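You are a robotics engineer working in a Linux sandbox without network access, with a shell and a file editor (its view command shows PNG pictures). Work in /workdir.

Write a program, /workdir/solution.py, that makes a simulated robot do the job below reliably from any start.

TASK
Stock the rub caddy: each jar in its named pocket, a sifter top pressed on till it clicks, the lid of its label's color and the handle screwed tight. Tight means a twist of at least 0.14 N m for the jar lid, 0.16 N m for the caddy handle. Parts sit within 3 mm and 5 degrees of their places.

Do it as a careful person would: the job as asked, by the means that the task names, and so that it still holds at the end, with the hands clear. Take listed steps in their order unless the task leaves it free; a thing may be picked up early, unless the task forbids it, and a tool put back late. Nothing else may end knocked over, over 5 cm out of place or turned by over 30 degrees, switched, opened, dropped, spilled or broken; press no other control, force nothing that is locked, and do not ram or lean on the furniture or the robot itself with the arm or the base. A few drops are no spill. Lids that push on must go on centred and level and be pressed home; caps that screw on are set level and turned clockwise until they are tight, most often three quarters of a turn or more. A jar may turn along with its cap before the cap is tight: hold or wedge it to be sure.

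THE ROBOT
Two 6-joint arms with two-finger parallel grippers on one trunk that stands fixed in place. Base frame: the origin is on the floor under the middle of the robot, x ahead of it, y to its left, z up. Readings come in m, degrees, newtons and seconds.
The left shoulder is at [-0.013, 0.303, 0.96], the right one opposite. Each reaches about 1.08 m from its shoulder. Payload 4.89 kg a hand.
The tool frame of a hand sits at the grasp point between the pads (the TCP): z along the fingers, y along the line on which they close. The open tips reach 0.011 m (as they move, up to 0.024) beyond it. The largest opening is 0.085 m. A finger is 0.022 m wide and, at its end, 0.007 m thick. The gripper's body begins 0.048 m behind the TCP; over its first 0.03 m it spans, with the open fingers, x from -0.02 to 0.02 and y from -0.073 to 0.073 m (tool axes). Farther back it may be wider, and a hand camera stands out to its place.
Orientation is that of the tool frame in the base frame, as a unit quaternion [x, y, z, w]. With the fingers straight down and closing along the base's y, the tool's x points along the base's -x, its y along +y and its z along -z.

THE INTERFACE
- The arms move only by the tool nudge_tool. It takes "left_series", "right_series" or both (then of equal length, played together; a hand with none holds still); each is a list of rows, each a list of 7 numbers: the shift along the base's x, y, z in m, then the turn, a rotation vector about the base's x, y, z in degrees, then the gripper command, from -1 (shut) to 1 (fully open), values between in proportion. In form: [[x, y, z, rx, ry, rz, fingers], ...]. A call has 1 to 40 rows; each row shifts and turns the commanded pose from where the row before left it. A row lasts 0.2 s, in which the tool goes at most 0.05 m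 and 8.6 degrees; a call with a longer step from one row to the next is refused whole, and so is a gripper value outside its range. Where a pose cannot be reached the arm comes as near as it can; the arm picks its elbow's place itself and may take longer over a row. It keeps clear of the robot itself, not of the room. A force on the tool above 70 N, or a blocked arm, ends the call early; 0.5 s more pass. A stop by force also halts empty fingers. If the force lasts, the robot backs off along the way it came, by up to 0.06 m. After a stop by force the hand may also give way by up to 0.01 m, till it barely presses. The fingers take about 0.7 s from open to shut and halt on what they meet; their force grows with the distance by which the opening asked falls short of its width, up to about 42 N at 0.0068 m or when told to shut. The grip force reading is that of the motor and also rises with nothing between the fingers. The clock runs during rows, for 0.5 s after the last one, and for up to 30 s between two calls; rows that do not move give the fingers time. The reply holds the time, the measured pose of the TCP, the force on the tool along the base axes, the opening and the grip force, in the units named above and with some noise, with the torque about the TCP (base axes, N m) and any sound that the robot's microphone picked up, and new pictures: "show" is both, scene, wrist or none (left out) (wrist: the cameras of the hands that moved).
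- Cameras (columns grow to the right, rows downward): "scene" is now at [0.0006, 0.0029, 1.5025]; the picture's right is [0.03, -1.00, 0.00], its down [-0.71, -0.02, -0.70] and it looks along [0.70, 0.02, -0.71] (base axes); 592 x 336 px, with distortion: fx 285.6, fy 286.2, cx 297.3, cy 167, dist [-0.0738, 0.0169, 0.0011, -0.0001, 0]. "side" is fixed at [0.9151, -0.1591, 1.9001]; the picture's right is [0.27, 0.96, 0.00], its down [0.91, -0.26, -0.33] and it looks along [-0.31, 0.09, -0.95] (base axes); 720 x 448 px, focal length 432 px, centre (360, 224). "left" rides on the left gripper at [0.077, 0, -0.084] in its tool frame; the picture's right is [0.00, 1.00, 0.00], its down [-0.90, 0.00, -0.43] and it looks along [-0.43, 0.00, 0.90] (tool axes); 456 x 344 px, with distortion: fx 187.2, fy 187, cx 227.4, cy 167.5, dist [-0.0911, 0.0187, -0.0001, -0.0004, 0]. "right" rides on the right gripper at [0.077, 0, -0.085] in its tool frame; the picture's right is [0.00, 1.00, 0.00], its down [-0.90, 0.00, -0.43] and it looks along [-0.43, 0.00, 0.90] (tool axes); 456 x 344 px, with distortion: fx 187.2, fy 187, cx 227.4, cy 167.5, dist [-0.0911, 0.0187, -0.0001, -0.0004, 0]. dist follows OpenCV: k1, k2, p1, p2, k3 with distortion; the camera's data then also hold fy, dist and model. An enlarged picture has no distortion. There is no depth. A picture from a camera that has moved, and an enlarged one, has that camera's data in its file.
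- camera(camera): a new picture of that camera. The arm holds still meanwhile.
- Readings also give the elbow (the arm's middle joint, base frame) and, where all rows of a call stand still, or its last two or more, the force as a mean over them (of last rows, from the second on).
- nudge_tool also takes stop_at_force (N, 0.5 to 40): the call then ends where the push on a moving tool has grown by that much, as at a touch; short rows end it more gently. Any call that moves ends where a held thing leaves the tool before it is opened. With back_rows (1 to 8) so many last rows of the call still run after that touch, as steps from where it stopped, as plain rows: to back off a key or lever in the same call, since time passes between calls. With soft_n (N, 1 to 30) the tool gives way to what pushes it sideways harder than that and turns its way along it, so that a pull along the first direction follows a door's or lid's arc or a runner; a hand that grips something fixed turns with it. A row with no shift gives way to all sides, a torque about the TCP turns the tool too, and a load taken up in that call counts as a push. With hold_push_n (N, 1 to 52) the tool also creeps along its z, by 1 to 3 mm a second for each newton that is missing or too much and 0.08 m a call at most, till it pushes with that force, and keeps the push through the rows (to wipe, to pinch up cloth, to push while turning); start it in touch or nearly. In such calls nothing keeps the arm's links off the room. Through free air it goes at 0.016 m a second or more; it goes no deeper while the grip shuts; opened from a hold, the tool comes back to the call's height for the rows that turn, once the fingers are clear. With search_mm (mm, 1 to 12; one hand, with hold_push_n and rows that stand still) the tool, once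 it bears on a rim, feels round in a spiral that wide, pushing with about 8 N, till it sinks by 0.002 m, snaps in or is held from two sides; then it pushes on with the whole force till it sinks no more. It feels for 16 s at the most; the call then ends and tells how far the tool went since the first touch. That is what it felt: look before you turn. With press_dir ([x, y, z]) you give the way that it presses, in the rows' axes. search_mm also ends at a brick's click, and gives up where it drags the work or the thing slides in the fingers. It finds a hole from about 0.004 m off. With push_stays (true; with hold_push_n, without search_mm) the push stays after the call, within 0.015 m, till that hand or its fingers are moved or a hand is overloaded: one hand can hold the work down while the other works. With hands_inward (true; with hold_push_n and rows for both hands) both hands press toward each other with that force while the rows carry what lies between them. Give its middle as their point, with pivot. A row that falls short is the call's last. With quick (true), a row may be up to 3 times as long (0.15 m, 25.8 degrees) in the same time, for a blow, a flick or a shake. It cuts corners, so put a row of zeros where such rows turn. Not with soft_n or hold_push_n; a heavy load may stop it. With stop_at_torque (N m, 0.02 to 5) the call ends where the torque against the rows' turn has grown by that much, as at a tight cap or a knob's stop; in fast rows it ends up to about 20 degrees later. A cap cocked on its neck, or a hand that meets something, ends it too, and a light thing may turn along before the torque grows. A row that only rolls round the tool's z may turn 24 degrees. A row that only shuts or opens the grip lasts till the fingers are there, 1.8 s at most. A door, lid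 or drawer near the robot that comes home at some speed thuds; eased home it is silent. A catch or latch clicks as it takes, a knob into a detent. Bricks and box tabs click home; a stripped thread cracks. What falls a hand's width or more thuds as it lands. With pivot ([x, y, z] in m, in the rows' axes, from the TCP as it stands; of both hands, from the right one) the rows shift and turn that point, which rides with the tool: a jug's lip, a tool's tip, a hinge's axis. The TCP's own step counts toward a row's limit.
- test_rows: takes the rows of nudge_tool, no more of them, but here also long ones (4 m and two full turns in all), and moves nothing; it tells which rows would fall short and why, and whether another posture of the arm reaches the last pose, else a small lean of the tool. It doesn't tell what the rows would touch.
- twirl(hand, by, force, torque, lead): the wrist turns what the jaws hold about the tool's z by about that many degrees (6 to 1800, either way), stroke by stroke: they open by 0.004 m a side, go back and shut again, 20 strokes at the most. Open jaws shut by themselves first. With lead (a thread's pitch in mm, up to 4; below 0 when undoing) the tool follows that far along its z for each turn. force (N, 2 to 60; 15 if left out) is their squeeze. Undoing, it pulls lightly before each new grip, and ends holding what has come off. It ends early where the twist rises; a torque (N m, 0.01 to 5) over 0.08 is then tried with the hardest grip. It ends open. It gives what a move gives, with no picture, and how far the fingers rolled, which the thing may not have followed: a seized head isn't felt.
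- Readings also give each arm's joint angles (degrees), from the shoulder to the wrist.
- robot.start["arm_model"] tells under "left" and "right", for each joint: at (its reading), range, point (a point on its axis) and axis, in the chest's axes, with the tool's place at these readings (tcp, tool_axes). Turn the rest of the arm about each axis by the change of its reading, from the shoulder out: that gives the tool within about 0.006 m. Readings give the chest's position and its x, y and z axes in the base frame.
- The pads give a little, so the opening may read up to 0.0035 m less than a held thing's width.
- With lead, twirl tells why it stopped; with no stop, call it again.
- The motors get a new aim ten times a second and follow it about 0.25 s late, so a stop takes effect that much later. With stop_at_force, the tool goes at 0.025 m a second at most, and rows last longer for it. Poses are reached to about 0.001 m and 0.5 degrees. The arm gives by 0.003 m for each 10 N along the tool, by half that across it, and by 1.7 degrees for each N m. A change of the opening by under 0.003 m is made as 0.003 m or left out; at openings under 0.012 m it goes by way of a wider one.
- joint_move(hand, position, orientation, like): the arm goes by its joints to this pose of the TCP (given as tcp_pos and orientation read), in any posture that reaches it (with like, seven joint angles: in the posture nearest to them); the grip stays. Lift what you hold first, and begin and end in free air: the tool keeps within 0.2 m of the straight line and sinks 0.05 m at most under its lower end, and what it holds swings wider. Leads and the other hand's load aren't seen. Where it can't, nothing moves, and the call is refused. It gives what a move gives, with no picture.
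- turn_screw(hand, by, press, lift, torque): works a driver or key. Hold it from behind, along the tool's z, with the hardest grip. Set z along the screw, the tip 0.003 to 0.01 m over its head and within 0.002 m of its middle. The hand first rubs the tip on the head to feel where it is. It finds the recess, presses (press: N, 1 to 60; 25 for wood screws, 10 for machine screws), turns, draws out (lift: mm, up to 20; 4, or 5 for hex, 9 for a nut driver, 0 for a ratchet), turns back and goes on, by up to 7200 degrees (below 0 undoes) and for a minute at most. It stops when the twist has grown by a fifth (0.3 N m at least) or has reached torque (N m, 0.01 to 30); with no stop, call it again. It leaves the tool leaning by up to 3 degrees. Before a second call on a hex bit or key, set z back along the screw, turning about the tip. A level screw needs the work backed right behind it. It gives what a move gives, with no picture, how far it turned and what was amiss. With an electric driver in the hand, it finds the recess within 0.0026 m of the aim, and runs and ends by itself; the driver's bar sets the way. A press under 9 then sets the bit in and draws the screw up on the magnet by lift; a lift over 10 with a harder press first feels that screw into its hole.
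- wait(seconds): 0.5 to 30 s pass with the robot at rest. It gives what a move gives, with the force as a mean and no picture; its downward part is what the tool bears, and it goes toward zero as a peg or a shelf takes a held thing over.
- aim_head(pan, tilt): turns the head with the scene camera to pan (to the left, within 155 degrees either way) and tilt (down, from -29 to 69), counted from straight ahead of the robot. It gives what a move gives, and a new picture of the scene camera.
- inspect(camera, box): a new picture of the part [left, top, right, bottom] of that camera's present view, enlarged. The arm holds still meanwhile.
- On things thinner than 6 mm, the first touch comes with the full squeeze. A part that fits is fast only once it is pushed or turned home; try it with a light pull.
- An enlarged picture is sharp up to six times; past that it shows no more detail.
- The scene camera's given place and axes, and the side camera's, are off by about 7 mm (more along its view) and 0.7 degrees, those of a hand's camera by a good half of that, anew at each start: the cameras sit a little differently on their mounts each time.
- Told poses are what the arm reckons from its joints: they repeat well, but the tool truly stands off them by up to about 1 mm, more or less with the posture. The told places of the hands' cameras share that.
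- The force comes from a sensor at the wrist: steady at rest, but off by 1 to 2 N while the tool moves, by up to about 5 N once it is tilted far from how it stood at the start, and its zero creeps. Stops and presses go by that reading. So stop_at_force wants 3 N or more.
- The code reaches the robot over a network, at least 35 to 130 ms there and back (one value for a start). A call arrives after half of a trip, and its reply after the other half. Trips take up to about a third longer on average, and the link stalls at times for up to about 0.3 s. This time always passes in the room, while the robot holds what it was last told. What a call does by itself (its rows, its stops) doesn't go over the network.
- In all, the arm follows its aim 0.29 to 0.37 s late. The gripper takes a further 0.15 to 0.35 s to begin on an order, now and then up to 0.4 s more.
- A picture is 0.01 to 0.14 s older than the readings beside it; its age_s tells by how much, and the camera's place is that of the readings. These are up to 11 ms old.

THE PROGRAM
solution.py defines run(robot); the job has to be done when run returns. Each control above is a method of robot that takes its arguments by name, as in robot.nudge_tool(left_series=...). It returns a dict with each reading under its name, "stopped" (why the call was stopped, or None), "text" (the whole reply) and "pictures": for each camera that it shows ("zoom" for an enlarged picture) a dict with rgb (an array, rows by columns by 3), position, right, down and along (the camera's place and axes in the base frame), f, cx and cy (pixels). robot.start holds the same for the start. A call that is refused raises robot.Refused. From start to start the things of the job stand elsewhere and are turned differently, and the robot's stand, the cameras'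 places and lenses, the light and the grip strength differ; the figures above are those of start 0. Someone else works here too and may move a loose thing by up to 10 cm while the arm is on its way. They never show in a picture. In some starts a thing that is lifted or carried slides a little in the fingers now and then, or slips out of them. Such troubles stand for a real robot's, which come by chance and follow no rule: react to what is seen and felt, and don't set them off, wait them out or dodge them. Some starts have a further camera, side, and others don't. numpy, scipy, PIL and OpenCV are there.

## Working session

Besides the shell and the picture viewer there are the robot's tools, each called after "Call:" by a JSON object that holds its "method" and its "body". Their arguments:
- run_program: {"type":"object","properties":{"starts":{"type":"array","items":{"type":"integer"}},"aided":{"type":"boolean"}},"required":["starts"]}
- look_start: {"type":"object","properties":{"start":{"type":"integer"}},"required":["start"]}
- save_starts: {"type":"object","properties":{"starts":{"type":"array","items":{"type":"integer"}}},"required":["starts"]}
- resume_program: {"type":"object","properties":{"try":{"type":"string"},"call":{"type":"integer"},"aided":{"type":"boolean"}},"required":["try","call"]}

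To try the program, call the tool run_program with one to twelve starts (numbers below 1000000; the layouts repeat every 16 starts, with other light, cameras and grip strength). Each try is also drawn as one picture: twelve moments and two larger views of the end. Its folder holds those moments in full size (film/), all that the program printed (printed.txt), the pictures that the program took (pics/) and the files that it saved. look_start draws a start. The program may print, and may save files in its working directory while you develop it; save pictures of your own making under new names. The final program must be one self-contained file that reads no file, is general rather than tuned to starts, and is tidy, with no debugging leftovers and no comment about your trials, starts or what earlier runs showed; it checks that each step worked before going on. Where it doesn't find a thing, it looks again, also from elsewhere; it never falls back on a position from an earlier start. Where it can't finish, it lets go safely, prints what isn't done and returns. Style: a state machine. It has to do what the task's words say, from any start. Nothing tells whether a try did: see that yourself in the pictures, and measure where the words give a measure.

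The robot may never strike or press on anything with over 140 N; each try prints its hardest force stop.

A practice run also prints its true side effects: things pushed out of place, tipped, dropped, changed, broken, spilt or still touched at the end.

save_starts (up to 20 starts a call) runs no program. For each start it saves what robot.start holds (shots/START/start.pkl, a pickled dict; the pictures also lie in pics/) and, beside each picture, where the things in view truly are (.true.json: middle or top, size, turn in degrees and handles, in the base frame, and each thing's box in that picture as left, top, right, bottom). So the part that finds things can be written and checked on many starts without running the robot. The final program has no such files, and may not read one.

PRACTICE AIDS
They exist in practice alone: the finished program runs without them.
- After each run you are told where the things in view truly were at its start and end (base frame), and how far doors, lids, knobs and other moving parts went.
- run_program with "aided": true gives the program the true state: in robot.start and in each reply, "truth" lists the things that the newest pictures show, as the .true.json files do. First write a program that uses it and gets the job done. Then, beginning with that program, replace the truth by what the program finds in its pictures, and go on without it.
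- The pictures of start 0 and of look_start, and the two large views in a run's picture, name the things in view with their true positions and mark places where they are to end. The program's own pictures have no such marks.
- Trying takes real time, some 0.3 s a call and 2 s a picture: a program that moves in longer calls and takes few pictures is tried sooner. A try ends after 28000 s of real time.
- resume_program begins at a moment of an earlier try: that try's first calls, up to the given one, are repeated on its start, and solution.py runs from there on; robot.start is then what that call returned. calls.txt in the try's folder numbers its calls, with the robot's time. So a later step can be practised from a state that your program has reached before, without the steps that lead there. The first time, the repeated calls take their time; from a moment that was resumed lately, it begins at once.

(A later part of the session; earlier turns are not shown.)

View /workdir/view/side0.png

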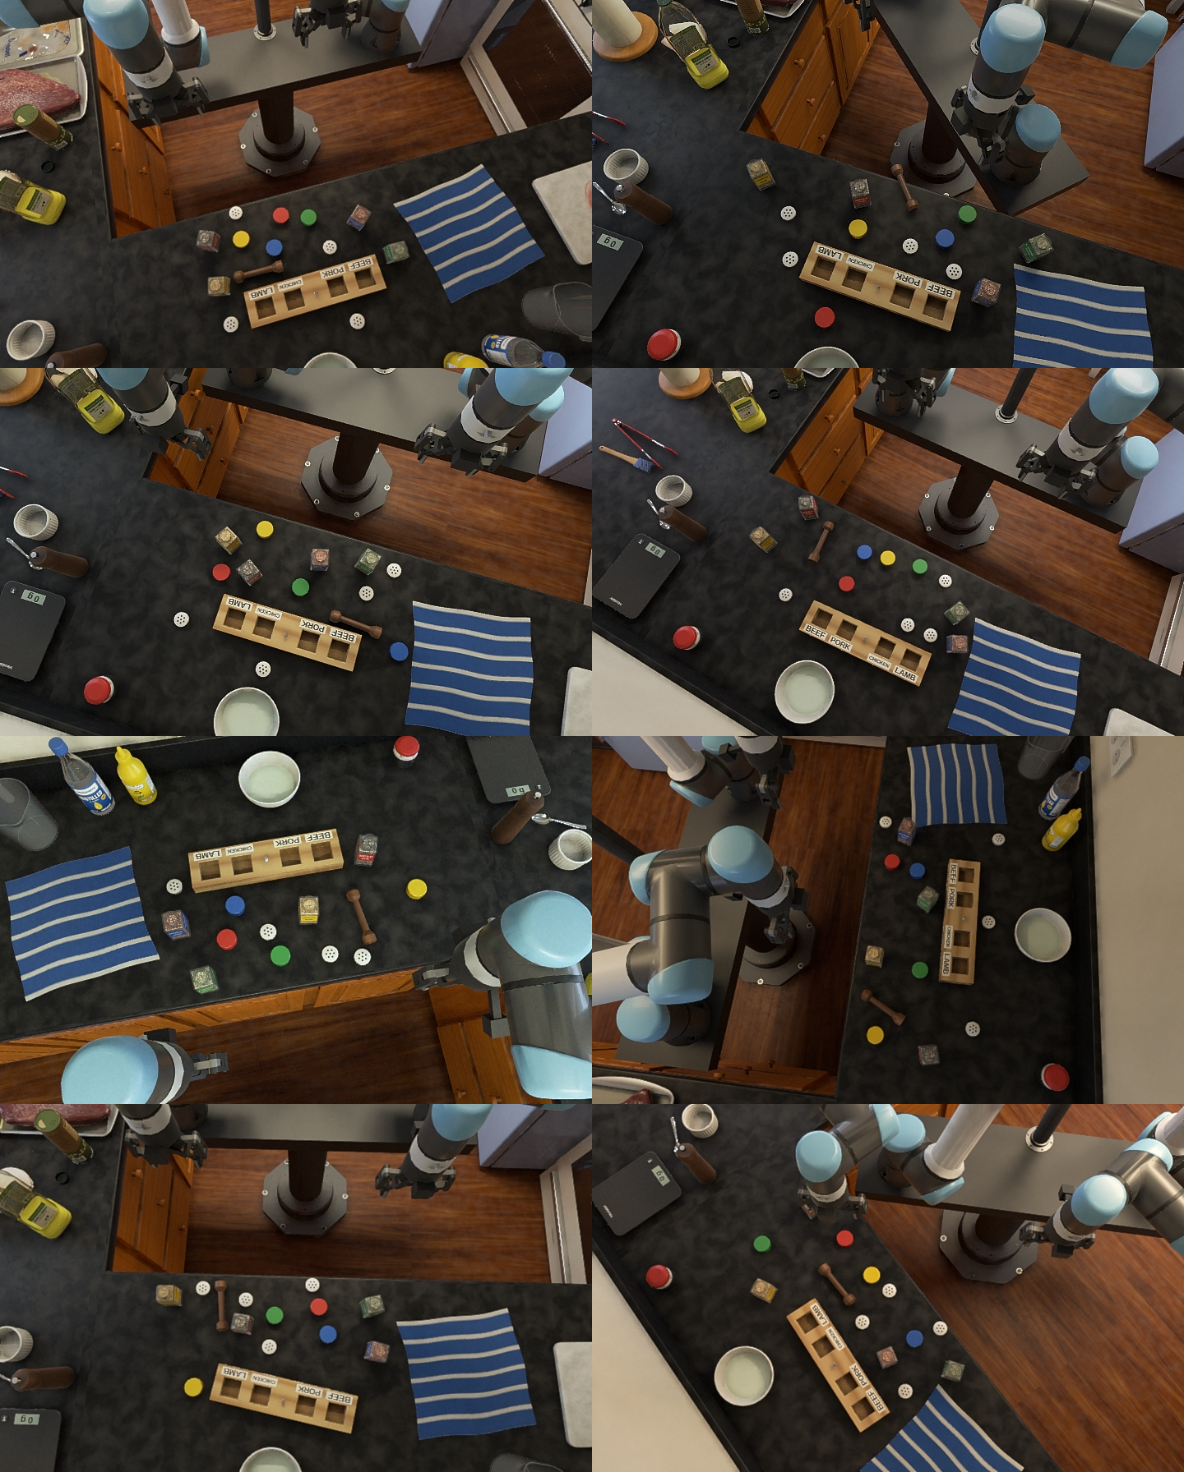

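```bash
cd /workdir; cat > dev/base.py <<'E'
import numpy as np, cv2, pickle
from scipy.spatial.transform import Rotation as Rot
def down(yaw=0.):
    return Rot.from_euler('z',yaw,degrees=True)*Rot.from_quat([0,1,0,0])
class B:
    def __init__(s,robot):
        s.r=robot; s.last=robot.start; s.g={'left':1,'right':1}; s.n=0
    def pose(s,h): return np.array(s.last[h+'_tcp_pos']),Rot.from_quat(s.last[h+'_orientation'])
    def rows(s,h,p,R,g=None,step=.045,ang=8.):
        p0,R0=s.pose(h); g=s.g[h] if g is None else g; s.g[h]=g
        R=R0 if R is None else R
        d=np.array(p)-p0; rv=(R*R0.inv()).as_rotvec(degrees=True)
        n=int(max(1,np.ceil(np.linalg.norm(d)/step),np.ceil(np.linalg.norm(rv)/ang)))
        return [[*map(float,d/n),*map(float,rv/n),g]]*n
    def go(s,h,p,R=None,g=None,step=.045,ang=8.,**k):
        rows=s.rows(h,p,R,g,step,ang)
        for i in range(0,len(rows),40):
            s.last=s.r.nudge_tool(**{h+'_series':rows[i:i+40]},**k)
        s.rep(h); return s.last
    def nud(s,h,rows,**k):
        s.g[h]=rows[-1][6]
        s.last=s.r.nudge_tool(**{h+'_series':[[float(v) for v in r] for r in rows]},**k); s.rep(h); return s.last
    def rep(s,h):
        l=s.last
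        print('t',l['t'],h,l[h+'_tcp_pos'],'F',l[h+'_ft_force'],'T',l[h+'_wrist_torque'],'w',l[h+'_width'],'gf',l[h+'_gripper_force'],'J',l[h+'_joint angles'],'stop',l['stopped'])
        extra=[x for x in l['text'].split('\n') if not x.startswith(('t:','left_','right_','chest','head pan'))]
        if extra: print('   ',extra)
    def save(s,name,obj):
        pickle.dump(obj,open(name+'.pkl','wb'))
E
cat > dev/e1.py <<'E'
def run(robot):
    b=B(robot)
    print(robot.start.keys()); print(robot.start['truth'][0])
    b.go('left',[.38,.35,1.26],down())
    b.go('right',[.86,-.1,1.08],down(),show='wrist')
    print(b.last['text'])
    r=robot.inspect(camera='right',box=[152,110,304,225]); print(r['text']); print({k:(v if k!='rgb' else v.shape) for k,v in r['pictures']['zoom'].items()})
    r=robot.inspect(camera='right',box=[0,0,456,344]); print({k:(v if k!='rgb' else v.shape) for k,v in r['pictures']['zoom'].items()})
    b.go('right',[.80,-.25,1.05],down(),show='wrist')
    b.go('right',[.70,-.25,1.05],down(),show='wrist')
    b.go('right',[.45,-.45,1.25],down())
    for box in ([270,70,440,170],[370,80,440,150],[280,80,400,130]):
        r=robot.inspect(camera='scene',box=box);print({k:(v if k!='rgb' else v.shape) for k,v in r['pictures']['zoom'].items()})
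    for box in ([230,240,350,360],[270,300,360,360],[350,320,420,390]):
        r=robot.inspect(camera='side',box=box);print({k:(v if k!='rgb' else v.shape) for k,v in r['pictures']['zoom'].items()})
E
cat dev/base.py dev/e1.py > solution.py
```

```text
(no output)
```

Call:
{"method": "run_program", "body": {"starts": [0], "aided": true}}

```text
start 0: the program ran to its end; ended at 11 s after 13 calls; force stops 0; side effects: none; picture: runs/003_start0/film.png
truly, at the start (base frame, m): rub caddy middle [0.891, -0.1, 0.935], turned -90.0 degrees; beef rub jar middle [0.691, -0.34, 0.958], turned 68.0 degrees; pork rub jar middle [0.74, 0.071, 0.958], turned 132.0 degrees; chicken rub jar middle [0.814, -0.336, 0.958], turned -101.0 degrees; lamb rub jar middle [0.857, 0.134, 0.958], turned -3.0 degrees; sifter top middle [0.994, -0.015, 0.914], turned 171.0 degrees; jar lid middle [0.669, -0.133, 0.92], turned 100.0 degrees; sifter top middle [0.791, -0.026, 0.914], turned -120.0 degrees; jar lid middle [0.752, -0.174, 0.92], turned -14.0 degrees; sifter top middle [0.912, -0.333, 0.914], turned -77.0 degrees; jar lid middle [0.705, -0.257, 0.92], turned -147.0 degrees; sifter top middle [0.624, -0.256, 0.915], turned -4.0 degrees; jar lid middle [0.696, -0.06, 0.92], turned -70.0 degrees; caddy handle middle [0.803, -0.232, 0.925], turned 88.0 degrees
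truly, at the end (base frame, m): rub caddy middle [0.891, -0.1, 0.935], turned -90.0 degrees; beef rub jar middle [0.691, -0.34, 0.958], turned 68.0 degrees; pork rub jar middle [0.74, 0.071, 0.958], turned 132.0 degrees; chicken rub jar middle [0.814, -0.336, 0.958], turned -101.0 degrees; lamb rub jar middle [0.857, 0.134, 0.958], turned -3.0 degrees; sifter top middle [0.994, -0.015, 0.914], turned 171.0 degrees; jar lid middle [0.669, -0.133, 0.92], turned 100.0 degrees; sifter top middle [0.791, -0.026, 0.914], turned -120.0 degrees; jar lid middle [0.752, -0.174, 0.92], turned -14.0 degrees; sifter top middle [0.912, -0.333, 0.914], turned -77.0 degrees; jar lid middle [0.705, -0.257, 0.92], turned -147.0 degrees; sifter top middle [0.624, -0.256, 0.915], turned -4.0 degrees; jar lid middle [0.696, -0.06, 0.92], turned -70.0 degrees; caddy handle middle [0.803, -0.232, 0.925], turned 88.0 degrees
truly, parts that move: cutlery drawer slides from 0 (shut) to 425 (open) mm: 0 at the start, 0 to 0 on the way, 0 at the end; corner drawer slides from 0 (shut) to 425 (open) mm: 0 at the start, 0 to 0 on the way, 0 at the end
([ 0.7642, -0.1088,  1.1721]), 'right': array([-2.7e-03,  1.0e+00, -4.0e-04]), 'down': array([0.9005, 0.0025, 0.435 ]), 'along': array([ 4.350e-01,  8.000e-04, -9.005e-01]), 'f': 167.1, 'cx': 226.9, 'cy': 168.9, 'age_s': 0.028, 'rgb': (347, 456, 3)}
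t 7.0 right [0.8003, -0.2502, 1.0499] F [0.4, 0.6, 0.2] T [-0.09, 0.07, 0.01] w 0.0852 gf 0.1 J [2.7, 37.0, 0.0, 54.0, 91.0, 89.8, 2.6] stop None
    ["right joints allow a turn about the tool's z of: [170.0, -170.0]"]
t 8.4 right [0.6997, -0.2498, 1.0494] F [0.9, -0.5, 0.3] T [0.08, 0.11, 0.02] w 0.0852 gf 0.1 J [3.2, 22.3, 0.0, 76.8, 99.1, 89.9, 3.1] stop None
    ["right joints allow a turn about the tool's z of: [170.0, -170.0]"]
t 11.0 right [0.4504, -0.4494, 1.2499] F [0.4, 0.0, -0.2] T [0.0, 0.07, 0.01] w 0.0852 gf 0.0 J [-24.2, -14.3, 0.0, 86.5, 72.2, 90.1, -23.8] stop None
    ["right joints allow a turn about the tool's z of: [190.0, -150.0]"]
{'position': array([4.0000e-04, 2.9000e-03, 1.5025e+00]), 'right': array([ 0.0337, -0.9994,  0.    ]), 'down': array([-0.7131, -0.0241, -0.7007]), 'along': array([ 0.7003,  0.0236, -0.7135]), 'f': 931.8, 'cx': 101.6, 'cy': 324.7, 'age_s': 0.039, 'rgb': (335, 592, 3)}
{'position': array([5.0000e-04, 3.0000e-03, 1.5025e+00]), 'right': array([ 3.380e-02, -9.994e-01,  1.000e-04]), 'down': array([-0.7131, -0.0241, -0.7006]), 'along': array([ 0.7003,  0.0236, -0.7135]), 'f': 1326.0, 'cx': -213.8, 'cy': 413.9, 'age_s': 0.032, 'rgb': (335, 592, 3)}
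{'position': array([6.0000e-04, 3.0000e-03, 1.5025e+00]), 'right': array([ 0.0338, -0.9994,  0.    ]), 'down': array([-0.7132, -0.0241, -0.7006]), 'along': array([ 0.7002,  0.0236, -0.7136]), 'f': 1386.5, 'cx': 84.6, 'cy': 471.6, 'age_s': 0.025, 'rgb': (335, 592, 3)}
{'position': array([ 0.9151, -0.1591,  1.9001]), 'right': array([0.274 , 0.9617, 0.    ]), 'down': array([ 0.9093, -0.259 , -0.3258]), 'along': array([-0.3133,  0.0893, -0.9454]), 'f': 1611.4, 'cx': 621.3, 'cy': -59.7, 'age_s': 0.031, 'rgb': (448, 720, 3)}
{'position': array([ 0.9151, -0.1591,  1.9001]), 'right': array([0.274 , 0.9617, 0.    ]), 'down': array([ 0.9093, -0.259 , -0.3258]), 'along': array([-0.3133,  0.0893, -0.9454]), 'f': 3222.7, 'cx': 696.0, 'cy': -567.5, 'age_s': 0.044, 'rgb': (448, 720, 3)}
{'position': array([ 0.9151, -0.1591,  1.9001]), 'right': array([0.274 , 0.9617, 0.    ]), 'down': array([ 0.9093, -0.259 , -0.3258]), 'along': array([-0.3133,  0.0893, -0.9454]), 'f': 2762.3, 'cx': 200.0, 'cy': -614.4, 'age_s': 0.037, 'rgb': (448, 720, 3)}
```

```bash
cd /workdir; ls runs/003_start0 runs/003_start0/pics; head -c 3500 runs/003_start0/printed.txt; cat runs/003_start0/calls.txt | cut -c1-200
cat > dev/mont.py <<'E'
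import cv2,sys,numpy as np
out,cols,w=sys.argv[1],int(sys.argv[2]),int(sys.argv[3])
ims=[]
for f in sys.argv[4:]:
    i=cv2.imread(f); i=cv2.resize(i,(w,int(i.shape[0]*w/i.shape[1])),interpolation=cv2.INTER_CUBIC if w>i.shape[1] else cv2.INTER_AREA)
    cv2.putText(i,f.split('/')[-1][:-4],(3,14),0,.5,(0,255,255),1); ims.append(i)
h=max(i.shape[0] for i in ims)
ims=[np.pad(i,((0,h-i.shape[0]),(0,0),(0,0))) for i in ims]
while len(ims)%cols: ims.append(ims[0]*0)
cv2.imwrite(out,np.vstack([np.hstack(ims[i:i+cols]) for i in range(0,len(ims),cols)]))
E
python3 dev/mont.py view/m.png 2 700 $(ls runs/003_start0/pics/*.png | grep -v 000_ | head -6); python3 dev/mont.py view/m2.png 2 700 $(ls runs/003_start0/pics/*.png | grep -v 000_ | tail -n +7)
```

```text
runs/003_start0:
calls.txt
film
film.png
pics
printed.txt
solution.py

runs/003_start0/pics:
000_left.json
000_left.png
000_right.json
000_right.png
000_scene.json
000_scene.png
000_side.json
000_side.png
002_right.json
002_right.png
004_zoom.json
004_zoom.png
005_zoom.json
005_zoom.png
006_right.json
006_right.png
007_right.json
007_right.png
010_zoom.json
010_zoom.png
011_zoom.json
011_zoom.png
012_zoom.json
012_zoom.png
013_zoom.json
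013_zoom.png
014_zoom.json
014_zoom.png
015_zoom.json
015_zoom.png
dict_keys(['stopped', 'text', 't', 'left_tcp_pos', 'left_orientation', 'left_ft_force', 'left_wrist_torque', 'left_width', 'left_gripper_force', 'left_joint angles', 'left_elbow', 'right_tcp_pos', 'right_orientation', 'right_ft_force', 'right_wrist_torque', 'right_width', 'right_gripper_force', 'right_joint angles', 'right_elbow', 'chest position', 'chest axes', 'head pan, tilt', 'truth', 'pictures', 'arm_model'])
{'name': 'rub caddy', 'centre': [0.891, -0.1, 0.935], 'size': [0.36, 0.09, 0.05], 'yaw': -90.0, 'tilt': 0, 'foot_top_z': [0.91, 0.96]}
t 2.2 left [0.38, 0.3499, 1.2604] F [0.2, -0.5, 0.1] T [0.08, 0.01, 0.01] w 0.0852 gf 0.1 J [-12.0, -22.7, 0.0, 90.1, 67.5, 89.7, -12.1] stop None
    ["left joints allow a turn about the tool's z of: [160.0, -180.0]"]
t 5.2 right [0.8412, -0.109, 1.0873] F [0.0, 0.2, 0.2] T [-0.03, 0.0, 0.0] w 0.0852 gf 0.0 J [12.6, 62.2, 0.0, 2.0, 64.5, 90.1, 12.5] stop None
    ['right hand out of reach, approached as far as the arm can: row 11 (row 11: joint 3 at its end (1 is at the shoulder); short by 0.022 m and 0.0 degrees)', "right joints allow a turn about the tool's z of: [160.0, -180.0]"]
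t: 5.2
left_tcp_pos: [0.3801, 0.3501, 1.2601]
left_orientation: [0.0, 1.0, -0.001, 0.0]
left_ft_force: [-0.5, -0.5, 0.0]
left_wrist_torque: [0.08, -0.07, 0.0]
left_width: 0.0852
left_gripper_force: 0.0
left_joint angles: [-11.9, -22.6, 0.0, 90.2, 67.6, 89.9, -11.9]
left_elbow: [-0.0981, 0.3788, 1.352]
right_tcp_pos: [0.8412, -0.109, 1.0873]
right_orientation: [-0.001, 1.0, 0.0, 0.003]
right_ft_force: [0.0, 0.2, 0.2]
right_wrist_torque: [-0.03, 0.0, 0.0]
right_width: 0.0852
right_gripper_force: 0.0
right_joint angles: [12.6, 62.2, 0.0, 2.0, 64.5, 90.1, 12.5]
right_elbow: [0.4249, -0.331, 1.1578]
right hand out of reach, approached as far as the arm can: row 11 (row 11: joint 3 at its end (1 is at the shoulder); short by 0.022 m and 0.0 degrees)
right joints allow a turn about the tool's z of: [160.0, -180.0]
chest position: [-0.0, 0.0001, 0.9601]
chest axes: [[1.0, 0.0001, 0.0], [-0.0001, 1.0, 0.0001], [0.0, -0.0001, 1.0]]
head pan, tilt: [1.9, 45.5]
2.93 times; it has an f, cx and cy of its own
{'position': array([ 0.7641, -0.1089,  1.1722]), 'right': array([-2.6e-03,  1.0e+00, -4.0e-04]), 'down': array([0.9004, 0.0025, 0.4352]), 'along': array([ 4.352e-01,  8.000e-04, -9.004e-01]), 'f': 548.6, 'cx': 225.9, 'cy': 173.3, 'age_s': 0.035, 'rgb': (347, 456, 3)}
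{'position': array([ 0.7642, -0.1088,  1.1721]), 'right': array([-2.7e-03,  1.0e+00, -4.0e-04]), 'down': array([0.9005, 0.0025, 0.435 ]), 'along': array([ 4.350e-01,  8.000e-04, -9.005e-01]), 'f': 167.1, 'cx': 226.9, 'cy': 168.9, 'age_s': 0.028, 'rgb': (347, 456, 3)}
t 7.0 right [0.8003, -0.2502, 1.0499] F [0.4, 0.6, 0.2] T [-0.09, 0.07, 0.01] w 0.0852 gf 0.1 J [2.7, 37.0, 0.0, 54.0, 91.0, 89.8, 2.6] stop None
    ["right joints allow a turn about the tool's z of: [170.0, -170.0]"]
t 8.4 right [0.6997, -0.2498, 1.0494] F [0.9, -0.5, 0.3] T [0.08, 0.11, 0.02] w 0.0852 gf 0.1 J [3.2, 22.3, 0.0, 76.8, 99.1, 89.9, 3.1] stop None
    ["right joints allow a turn about the tool's z of: [170.0, -170.0]"]
t 11.0 right [0.4504, -0.4494, 1.2499] F [0.4, 0.0, -0.2] T [0.0, 0.07, 0.01] w 0.0852 gf 0.0 J [-24.2, -14.3, 0.0, 86.5, 72.2, 90.1, -23.8] stop None
    ["right joints allow a turn about the tool's z of: [190.0, -150.0]"]
{'position': array([4.0000e-04, 2.9000e-03, 1.5025e+00]), 'right': array([ 0.0337, -0.9994,  0.    ]), 'down': array([-0.7131, -0.0241, -0.7007]), '1 2.2 s nudge_tool
2 5.2 s nudge_tool
3 5.3 s inspect
4 5.4 s inspect
5 7.0 s nudge_tool
6 8.4 s nudge_tool
7 11.0 s nudge_tool
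8 11.0 s inspect
9 11.1 s inspect
10 11.1 s inspect
11 11.2 s inspect
12 11.2 s inspect
13 11.3 s inspect
```

View /workdir/view/m.png

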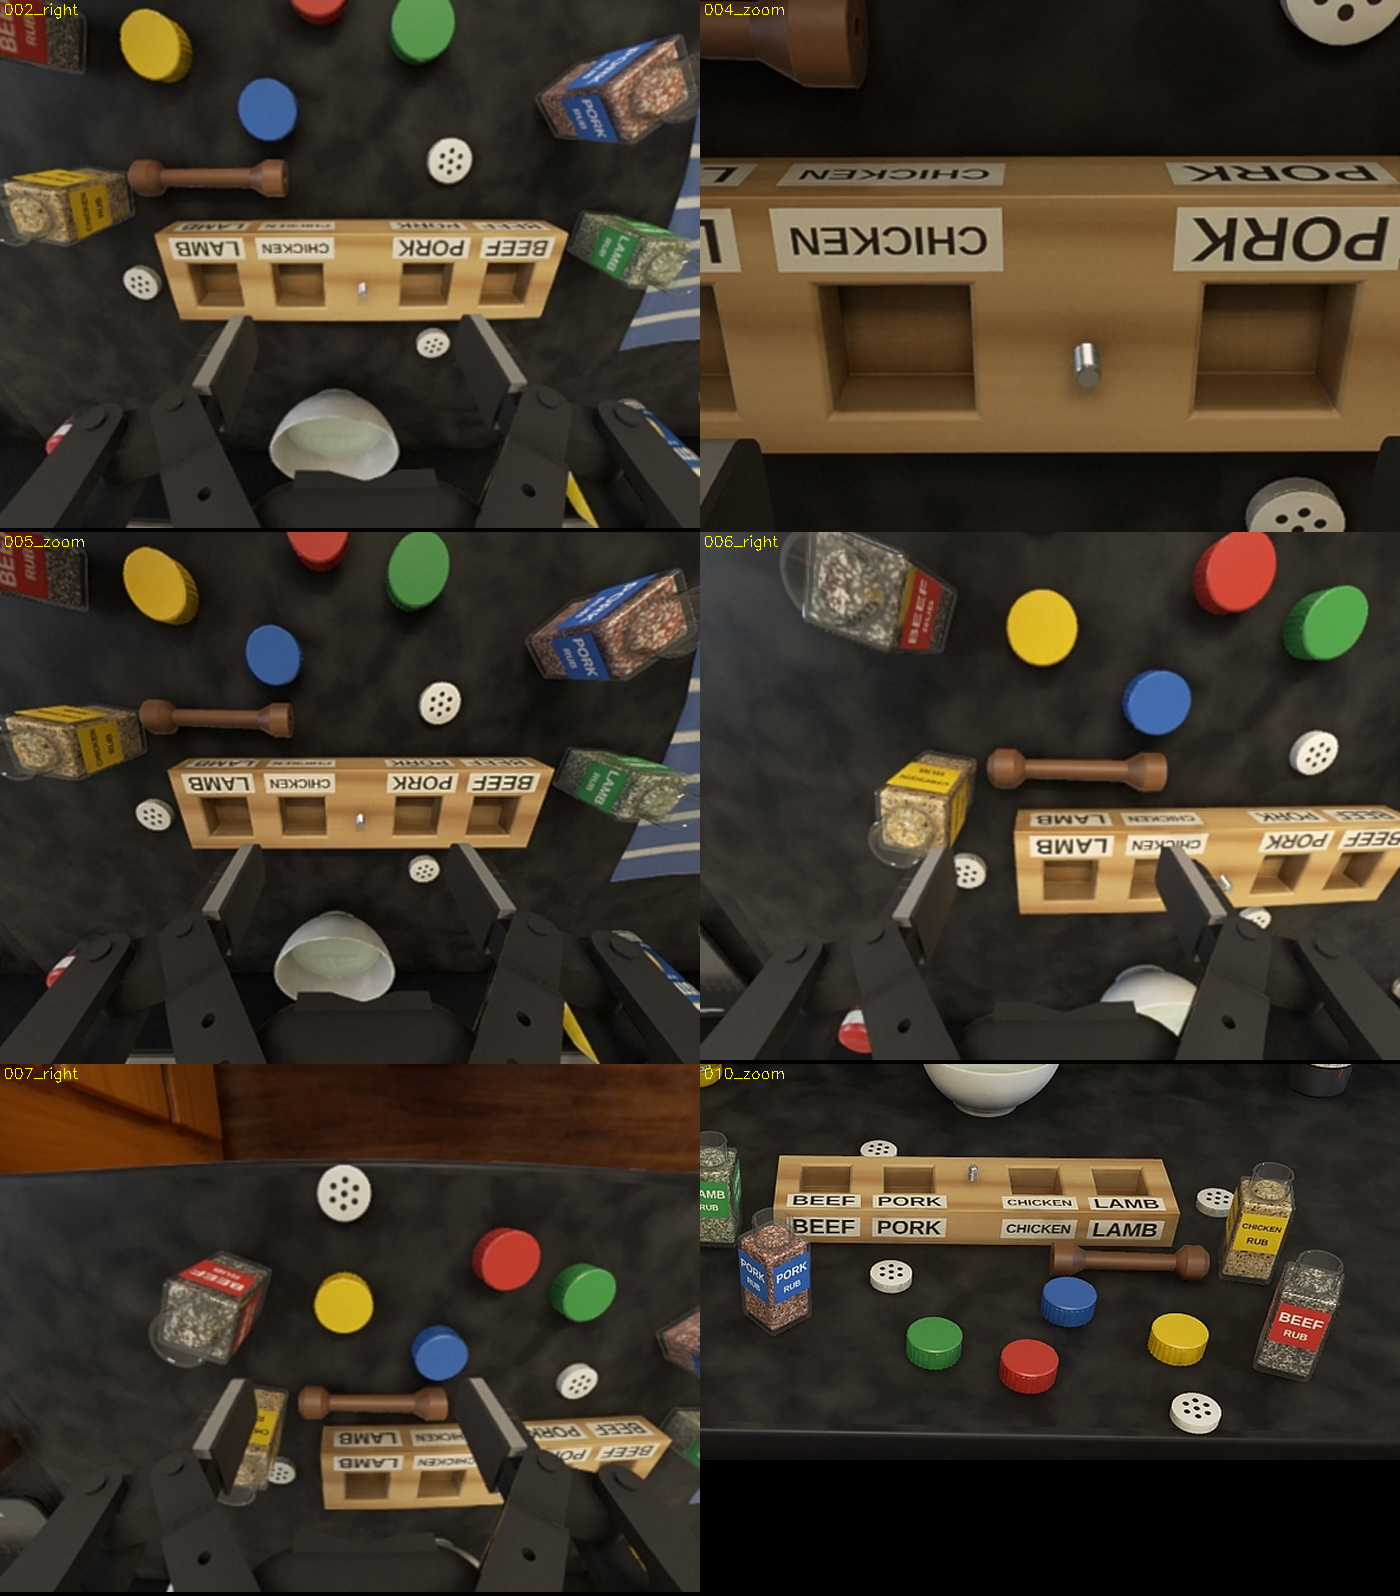

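View /workdir/view/m2.png

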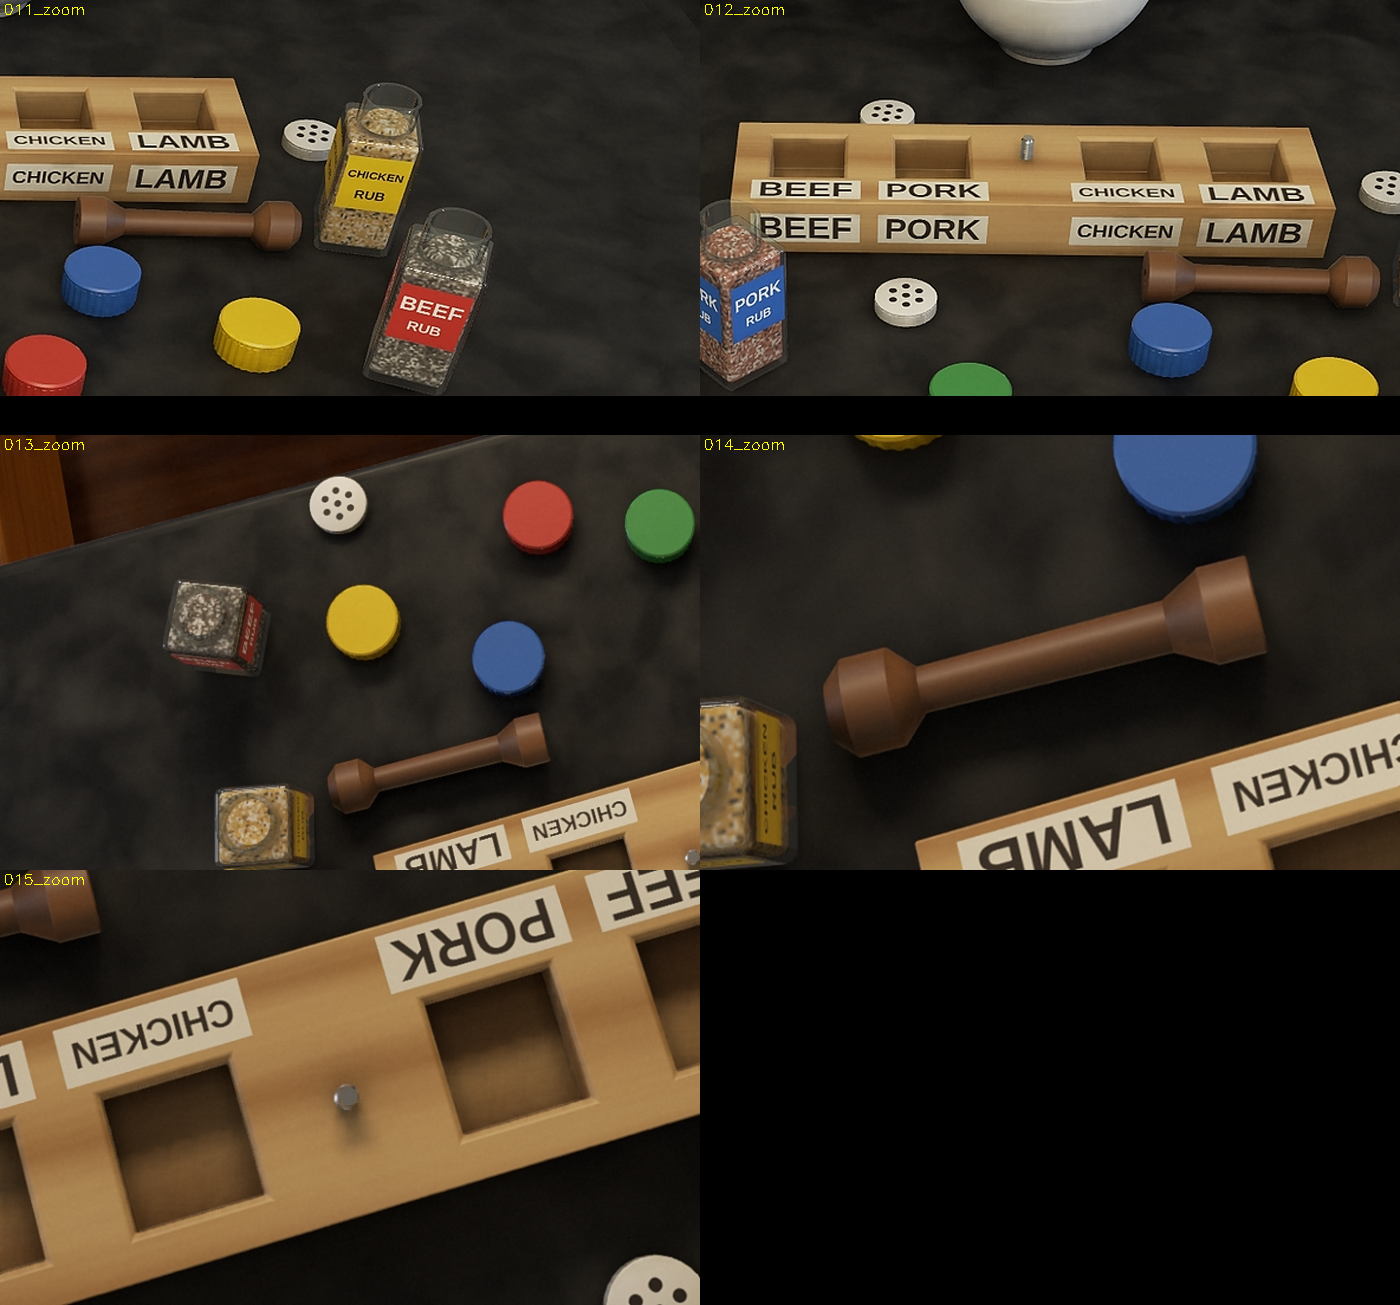

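```bash
cd /workdir; cat > dev/truth.py <<'E'
import json,glob,pickle,sys,numpy as np
def truth(s):
    T={}
    for f in glob.glob(f'/workdir/shots/{s%16}/pics/*.true.json'):
        for t in json.load(open(f))['things']:
            T[(t['name'],tuple(t.get('centre',t.get('top',()))))]=t
    return [T[k] for k in sorted(T) if any(w in k[0] for w in ('rub','sifter','jar lid','caddy'))]
E
python3 - <<'E'
import sys; sys.path.insert(0,'dev')
from truth import *
import cv2
BL=np.array([.06,.42]);BR=np.array([.06,-.42])
tiles=[]
for s in range(16):
    T=truth(s); c=[t for t in T if t['name']=='rub caddy'][0]
    a=np.radians(c['yaw']); u=np.array([np.cos(a),np.sin(a)]); p=np.array(c['centre'][:2])
    d=lambda q:(np.linalg.norm(q-BL),np.linalg.norm(q-BR))
    print(s,len(T),'pockets',' '.join('%.2f/%.2f'%d(p+k*u) for k in(-.13,-.06,0,.06,.13)),'| far:',' '.join('%s %.2f'%(t['name'][:6],min(d(np.array(t['centre'][:2])))) for t in T if min(d(np.array(t['centre'][:2])))>.84 and t is not c))
    im=np.full((330,400,3),255,np.uint8); S=380
    m=np.mean([t['centre'][:2] for t in T],0)
    px=lambda q:(int(200-(q[1]-m[1])*S),int(165-(q[0]-m[0])*S))
    for B,col in((BL,(200,0,0)),(BR,(0,0,200))):
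        for r in (.84,1.0): cv2.circle(im,px(B),int(r*S),col,1)
    for t in T:
        q=np.array(t['centre'][:2]); a=np.radians(t['yaw']); u=np.array([np.cos(a),np.sin(a)]); v=np.array([-u[1],u[0]])
        if 'rub' in t['name'] or 'handle' in t['name']:
            l,w=t['size'][0]/2,t['size'][1]/2
            if 'handle' in t['name']: l=.0665
            cv2.fillPoly(im,[np.array([px(q+i*l*u+j*w*v) for i,j in((1,1),(1,-1),(-1,-1),(-1,1))])],{'r':(100,170,220),'b':(0,0,255),'p':(255,0,0),'l':(0,160,0)}.get(t['name'][0],(0,200,220) if 'chick' in t['name'] else (30,60,120)))
        else: cv2.circle(im,px(q),int(t['size'][0]/2*S),(0,0,0) if 'lid' in t['name'] else (170,170,170),-1)
    cv2.putText(im,str(s),(5,20),0,.7,(0,0,0),2); cv2.rectangle(im,(0,0),(399,329),(0,0,0)); tiles.append(im)
cv2.imwrite('view/m.png',np.vstack([np.hstack(tiles[i:i+4]) for i in range(0,16,4)]))
E
```

```text
0 14 pockets 0.92/0.95 0.95/0.91 0.98/0.89 1.01/0.87 1.06/0.85 | far: lamb r 0.85 sifter 0.86 sifter 1.02
1 14 pockets 0.51/1.18 0.53/1.16 0.55/1.14 0.58/1.12 0.62/1.10 | far: 
2 14 pockets 0.85/0.93 0.88/0.89 0.91/0.86 0.94/0.84 0.98/0.82 | far: sifter 0.95
3 14 pockets 1.07/0.91 1.03/0.93 0.99/0.94 0.96/0.96 0.93/0.99 | far: sifter 0.87 sifter 0.87
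4 14 pockets 1.07/0.88 1.03/0.90 0.99/0.92 0.96/0.94 0.93/0.97 | far: jar li 0.86 sifter 0.88
5 14 pockets 0.85/0.93 0.88/0.89 0.91/0.86 0.94/0.84 0.98/0.82 | far: sifter 0.84 sifter 0.94 sifter 0.90
6 14 pockets 1.00/1.06 1.02/1.02 1.03/0.98 1.05/0.95 1.07/0.92 | far: jar li 0.90 sifter 0.85
7 14 pockets 1.12/0.74 1.12/0.69 1.13/0.65 1.14/0.61 1.15/0.57 | far: 
8 14 pockets 0.55/1.22 0.57/1.20 0.59/1.18 0.62/1.16 0.66/1.14 | far: 
9 14 pockets 0.71/1.18 0.67/1.19 0.64/1.21 0.62/1.22 0.60/1.25 | far: 
10 14 pockets 0.88/0.92 0.92/0.89 0.96/0.88 1.00/0.86 1.04/0.85 | far: pork r 0.88
11 14 pockets 1.14/0.87 1.10/0.89 1.06/0.91 1.03/0.93 1.00/0.95 | far: sifter 0.86 sifter 0.91
12 14 pockets 1.11/0.87 1.07/0.89 1.03/0.90 1.00/0.92 0.97/0.95 | far: sifter 0.85
13 14 pockets 0.92/0.87 0.96/0.86 1.00/0.85 1.05/0.84 1.10/0.84 | far: sifter 0.94
14 14 pockets 1.13/0.69 1.15/0.66 1.17/0.63 1.20/0.61 1.23/0.59 | far: 
15 14 pockets 0.91/0.98 0.95/0.96 0.99/0.95 1.03/0.94 1.08/0.94 | far: sifter 0.84
```

View /workdir/view/m.png

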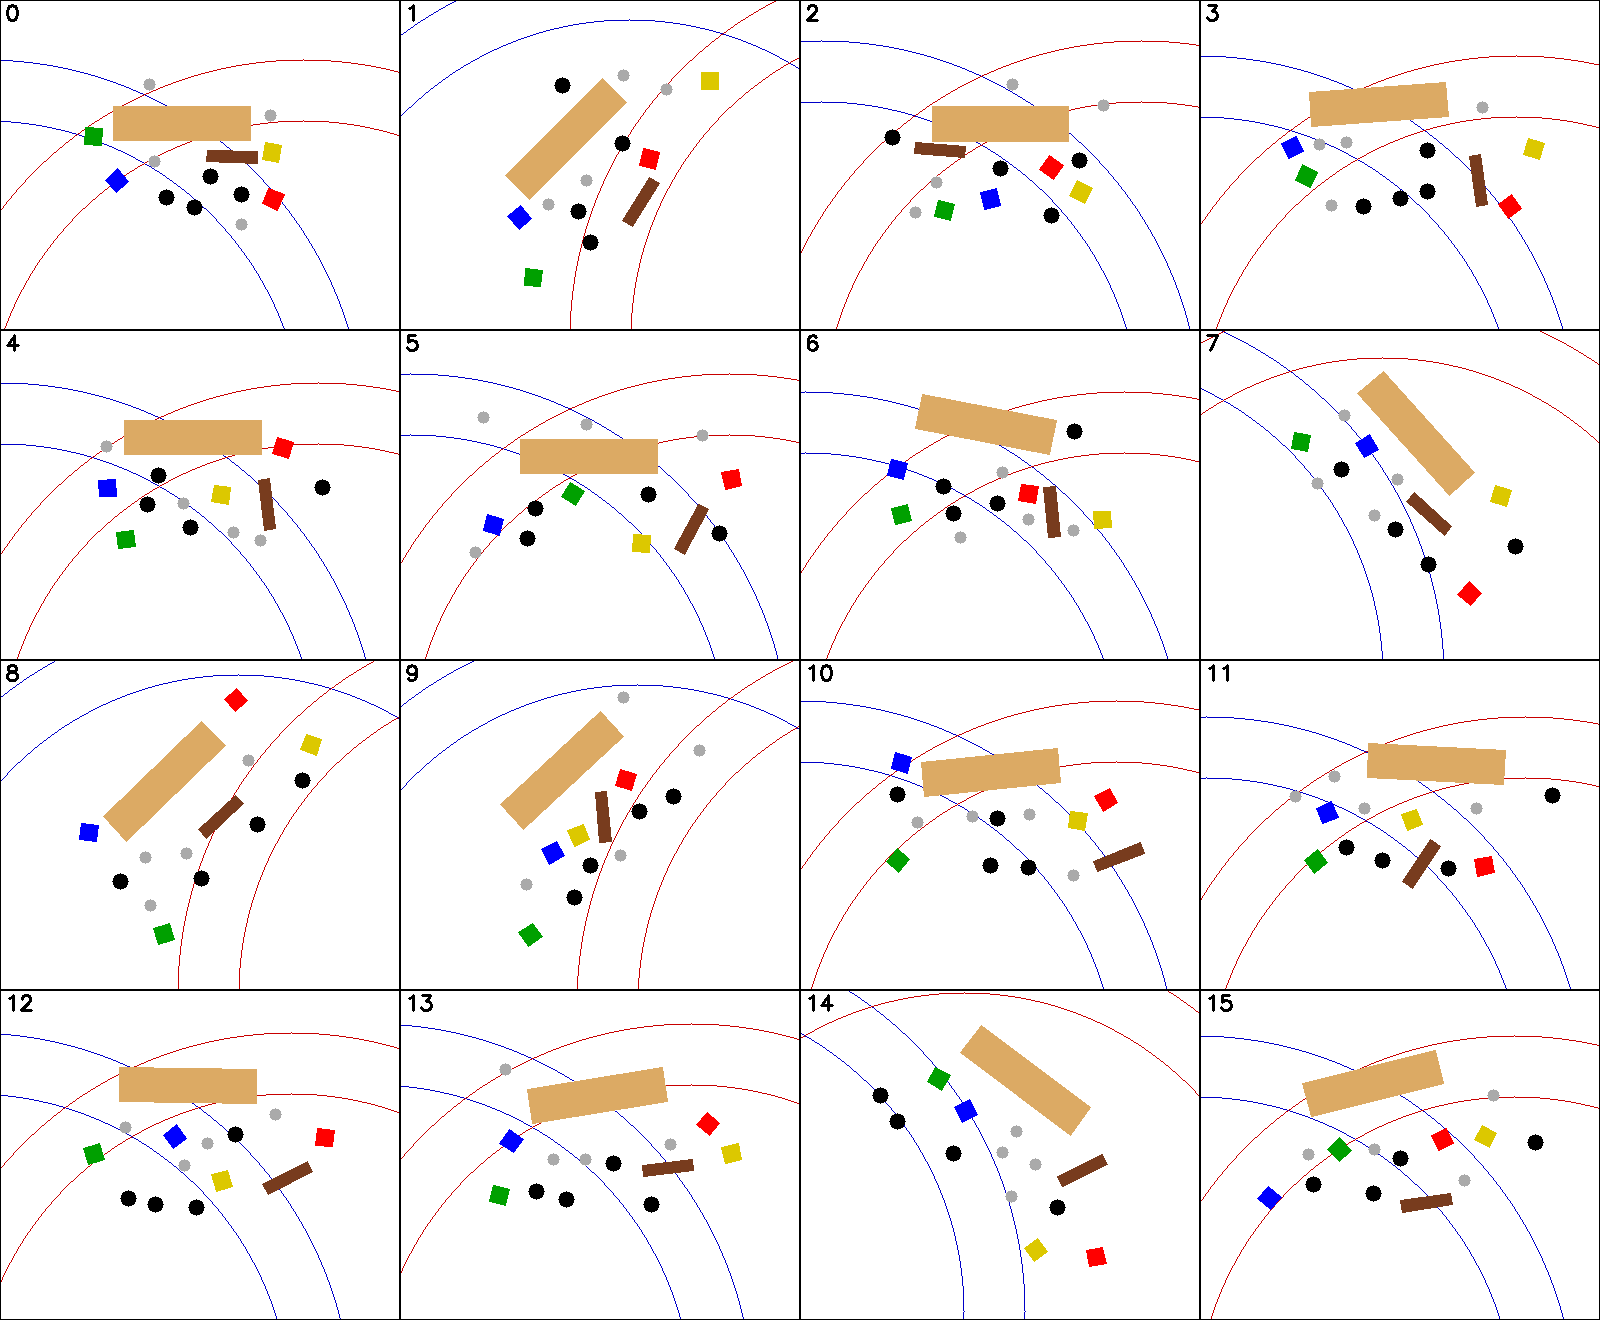

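```bash
cd /workdir; cat > dev/cam.py <<'E'
import json,cv2,numpy as np
def load(f):
    c=json.load(open(f+'.json')); c['rgb']=cv2.imread(f+'.png')[:,:,::-1].copy()
    for k in('position','right','down','along'): c[k]=np.array(c[k],float)
    return c
def proj(c,P):
    d=np.asarray(P,float)-c['position']; z=d@c['along']; x=d@c['right']/z; y=d@c['down']/z
    if 'dist' in c:
        k1,k2,p1,p2,k3=c['dist']; r=x*x+y*y; s=1+k1*r+k2*r*r
        x,y=x*s+2*p1*x*y+p2*(r+2*x*x),y*s+p1*(r+2*y*y)+2*p2*x*y
    return np.stack([c['f']*x+c['cx'],c.get('fy',c['f'])*y+c['cy']],-1)
def rect(c,o,u,v,w,h,res):
    a=(np.arange(int(w/res))+.5)*res-w/2; b=(np.arange(int(h/res))+.5)*res-h/2
    P=np.array(o)+a[None,:,None]*np.array(u)+b[:,None,None]*np.array(v)
    m=proj(c,P).astype(np.float32)
    return cv2.remap(c['rgb'],m[...,0],m[...,1],cv2.INTER_CUBIC)
def grid(im,res,step=.01):
    im=im.copy();h,w=im.shape[:2]
    for k in range(-30,31):
        x=int(round(w/2+k*step/res-.5)); y=int(round(h/2+k*step/res-.5))
        col=(0,255,255) if k%5 else (255,0,255)
        if 0<=x<w: im[::4,x]=col
        if 0<=y<h: im[y,::4]=col
    return im
E
python3 - <<'E'
import sys; sys.path.insert(0,'dev')
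from cam import *
r='runs/003_start0/pics/'
a=grid(rect(load(r+'012_zoom'),[.891,-.1,.96],[0,-1,0],[-1,0,0],.42,.14,.0003),.0003)
b=grid(rect(load(r+'004_zoom'),[.891,-.1,.96],[0,-1,0],[-1,0,0],.42,.14,.0003),.0003)
c=grid(rect(load(r+'014_zoom'),[.803,-.232,.925],[0,-1,0],[-1,0,0],.21,.07,.00015),.00015)
cv2.imwrite('view/m.png',np.vstack([a,b,c])[:,:,::-1])
E
cat > dev/e1.py <<'E'
def tool(yaw,tilt): return Rot.from_euler('z',yaw,degrees=True)*Rot.from_euler('y',-tilt,degrees=True)*Rot.from_quat([0,1,0,0])
def run(robot):
    b=B(robot)
    b.go('left',[.38,.35,1.26],down())
    b.go('right',[.62,-.43,1.1],down())
    for w in (.085,.06,.044,.036,.02,0):
        g=w/.0425-1
        b.go('right',[.66,-.45,.945],down(),g=g)
        b.nud('right',[[0,0,0,0,0,0,g]]*5,show='wrist')
        b.nud('right',[[0,0,-.002,0,0,0,g]]*15,stop_at_force=4)
    b.go('right',[.66,-.45,1.1],down(),g=.3)
    R=tool(0,20)
    b.go('right',[.86,-.255,1.06],R,show='wrist')
    b.go('right',[.891,-.256,.99],R,show='wrist')
    b.go('right',[.891,-.265,.965],R,step=.005,stop_at_force=10,show='wrist')
    b.nud('right',[[0,0,0,0,0,0,-1]],show='both')
    b.nud('right',[[0,0,.002,0,0,0,-1]]*2+[[0,0,0,0,0,0,-1]]*3,show='both')
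    b.nud('right',[[0,.01,0,0,0,0,-1]]*2+[[0,0,0,0,0,0,-1]]*3,stop_at_force=30,show='both')
    b.nud('right',[[0,.01,0,0,0,0,-1]]*5,stop_at_force=30,show='both')
    b.nud('right',[[0,0,0,0,0,0,.3]])
    b.nud('right',[[-.01,0,.02,0,0,0,.3]]*6,show='both')
E
cat dev/base.py dev/e1.py > solution.py
```

```text
(no output)
```

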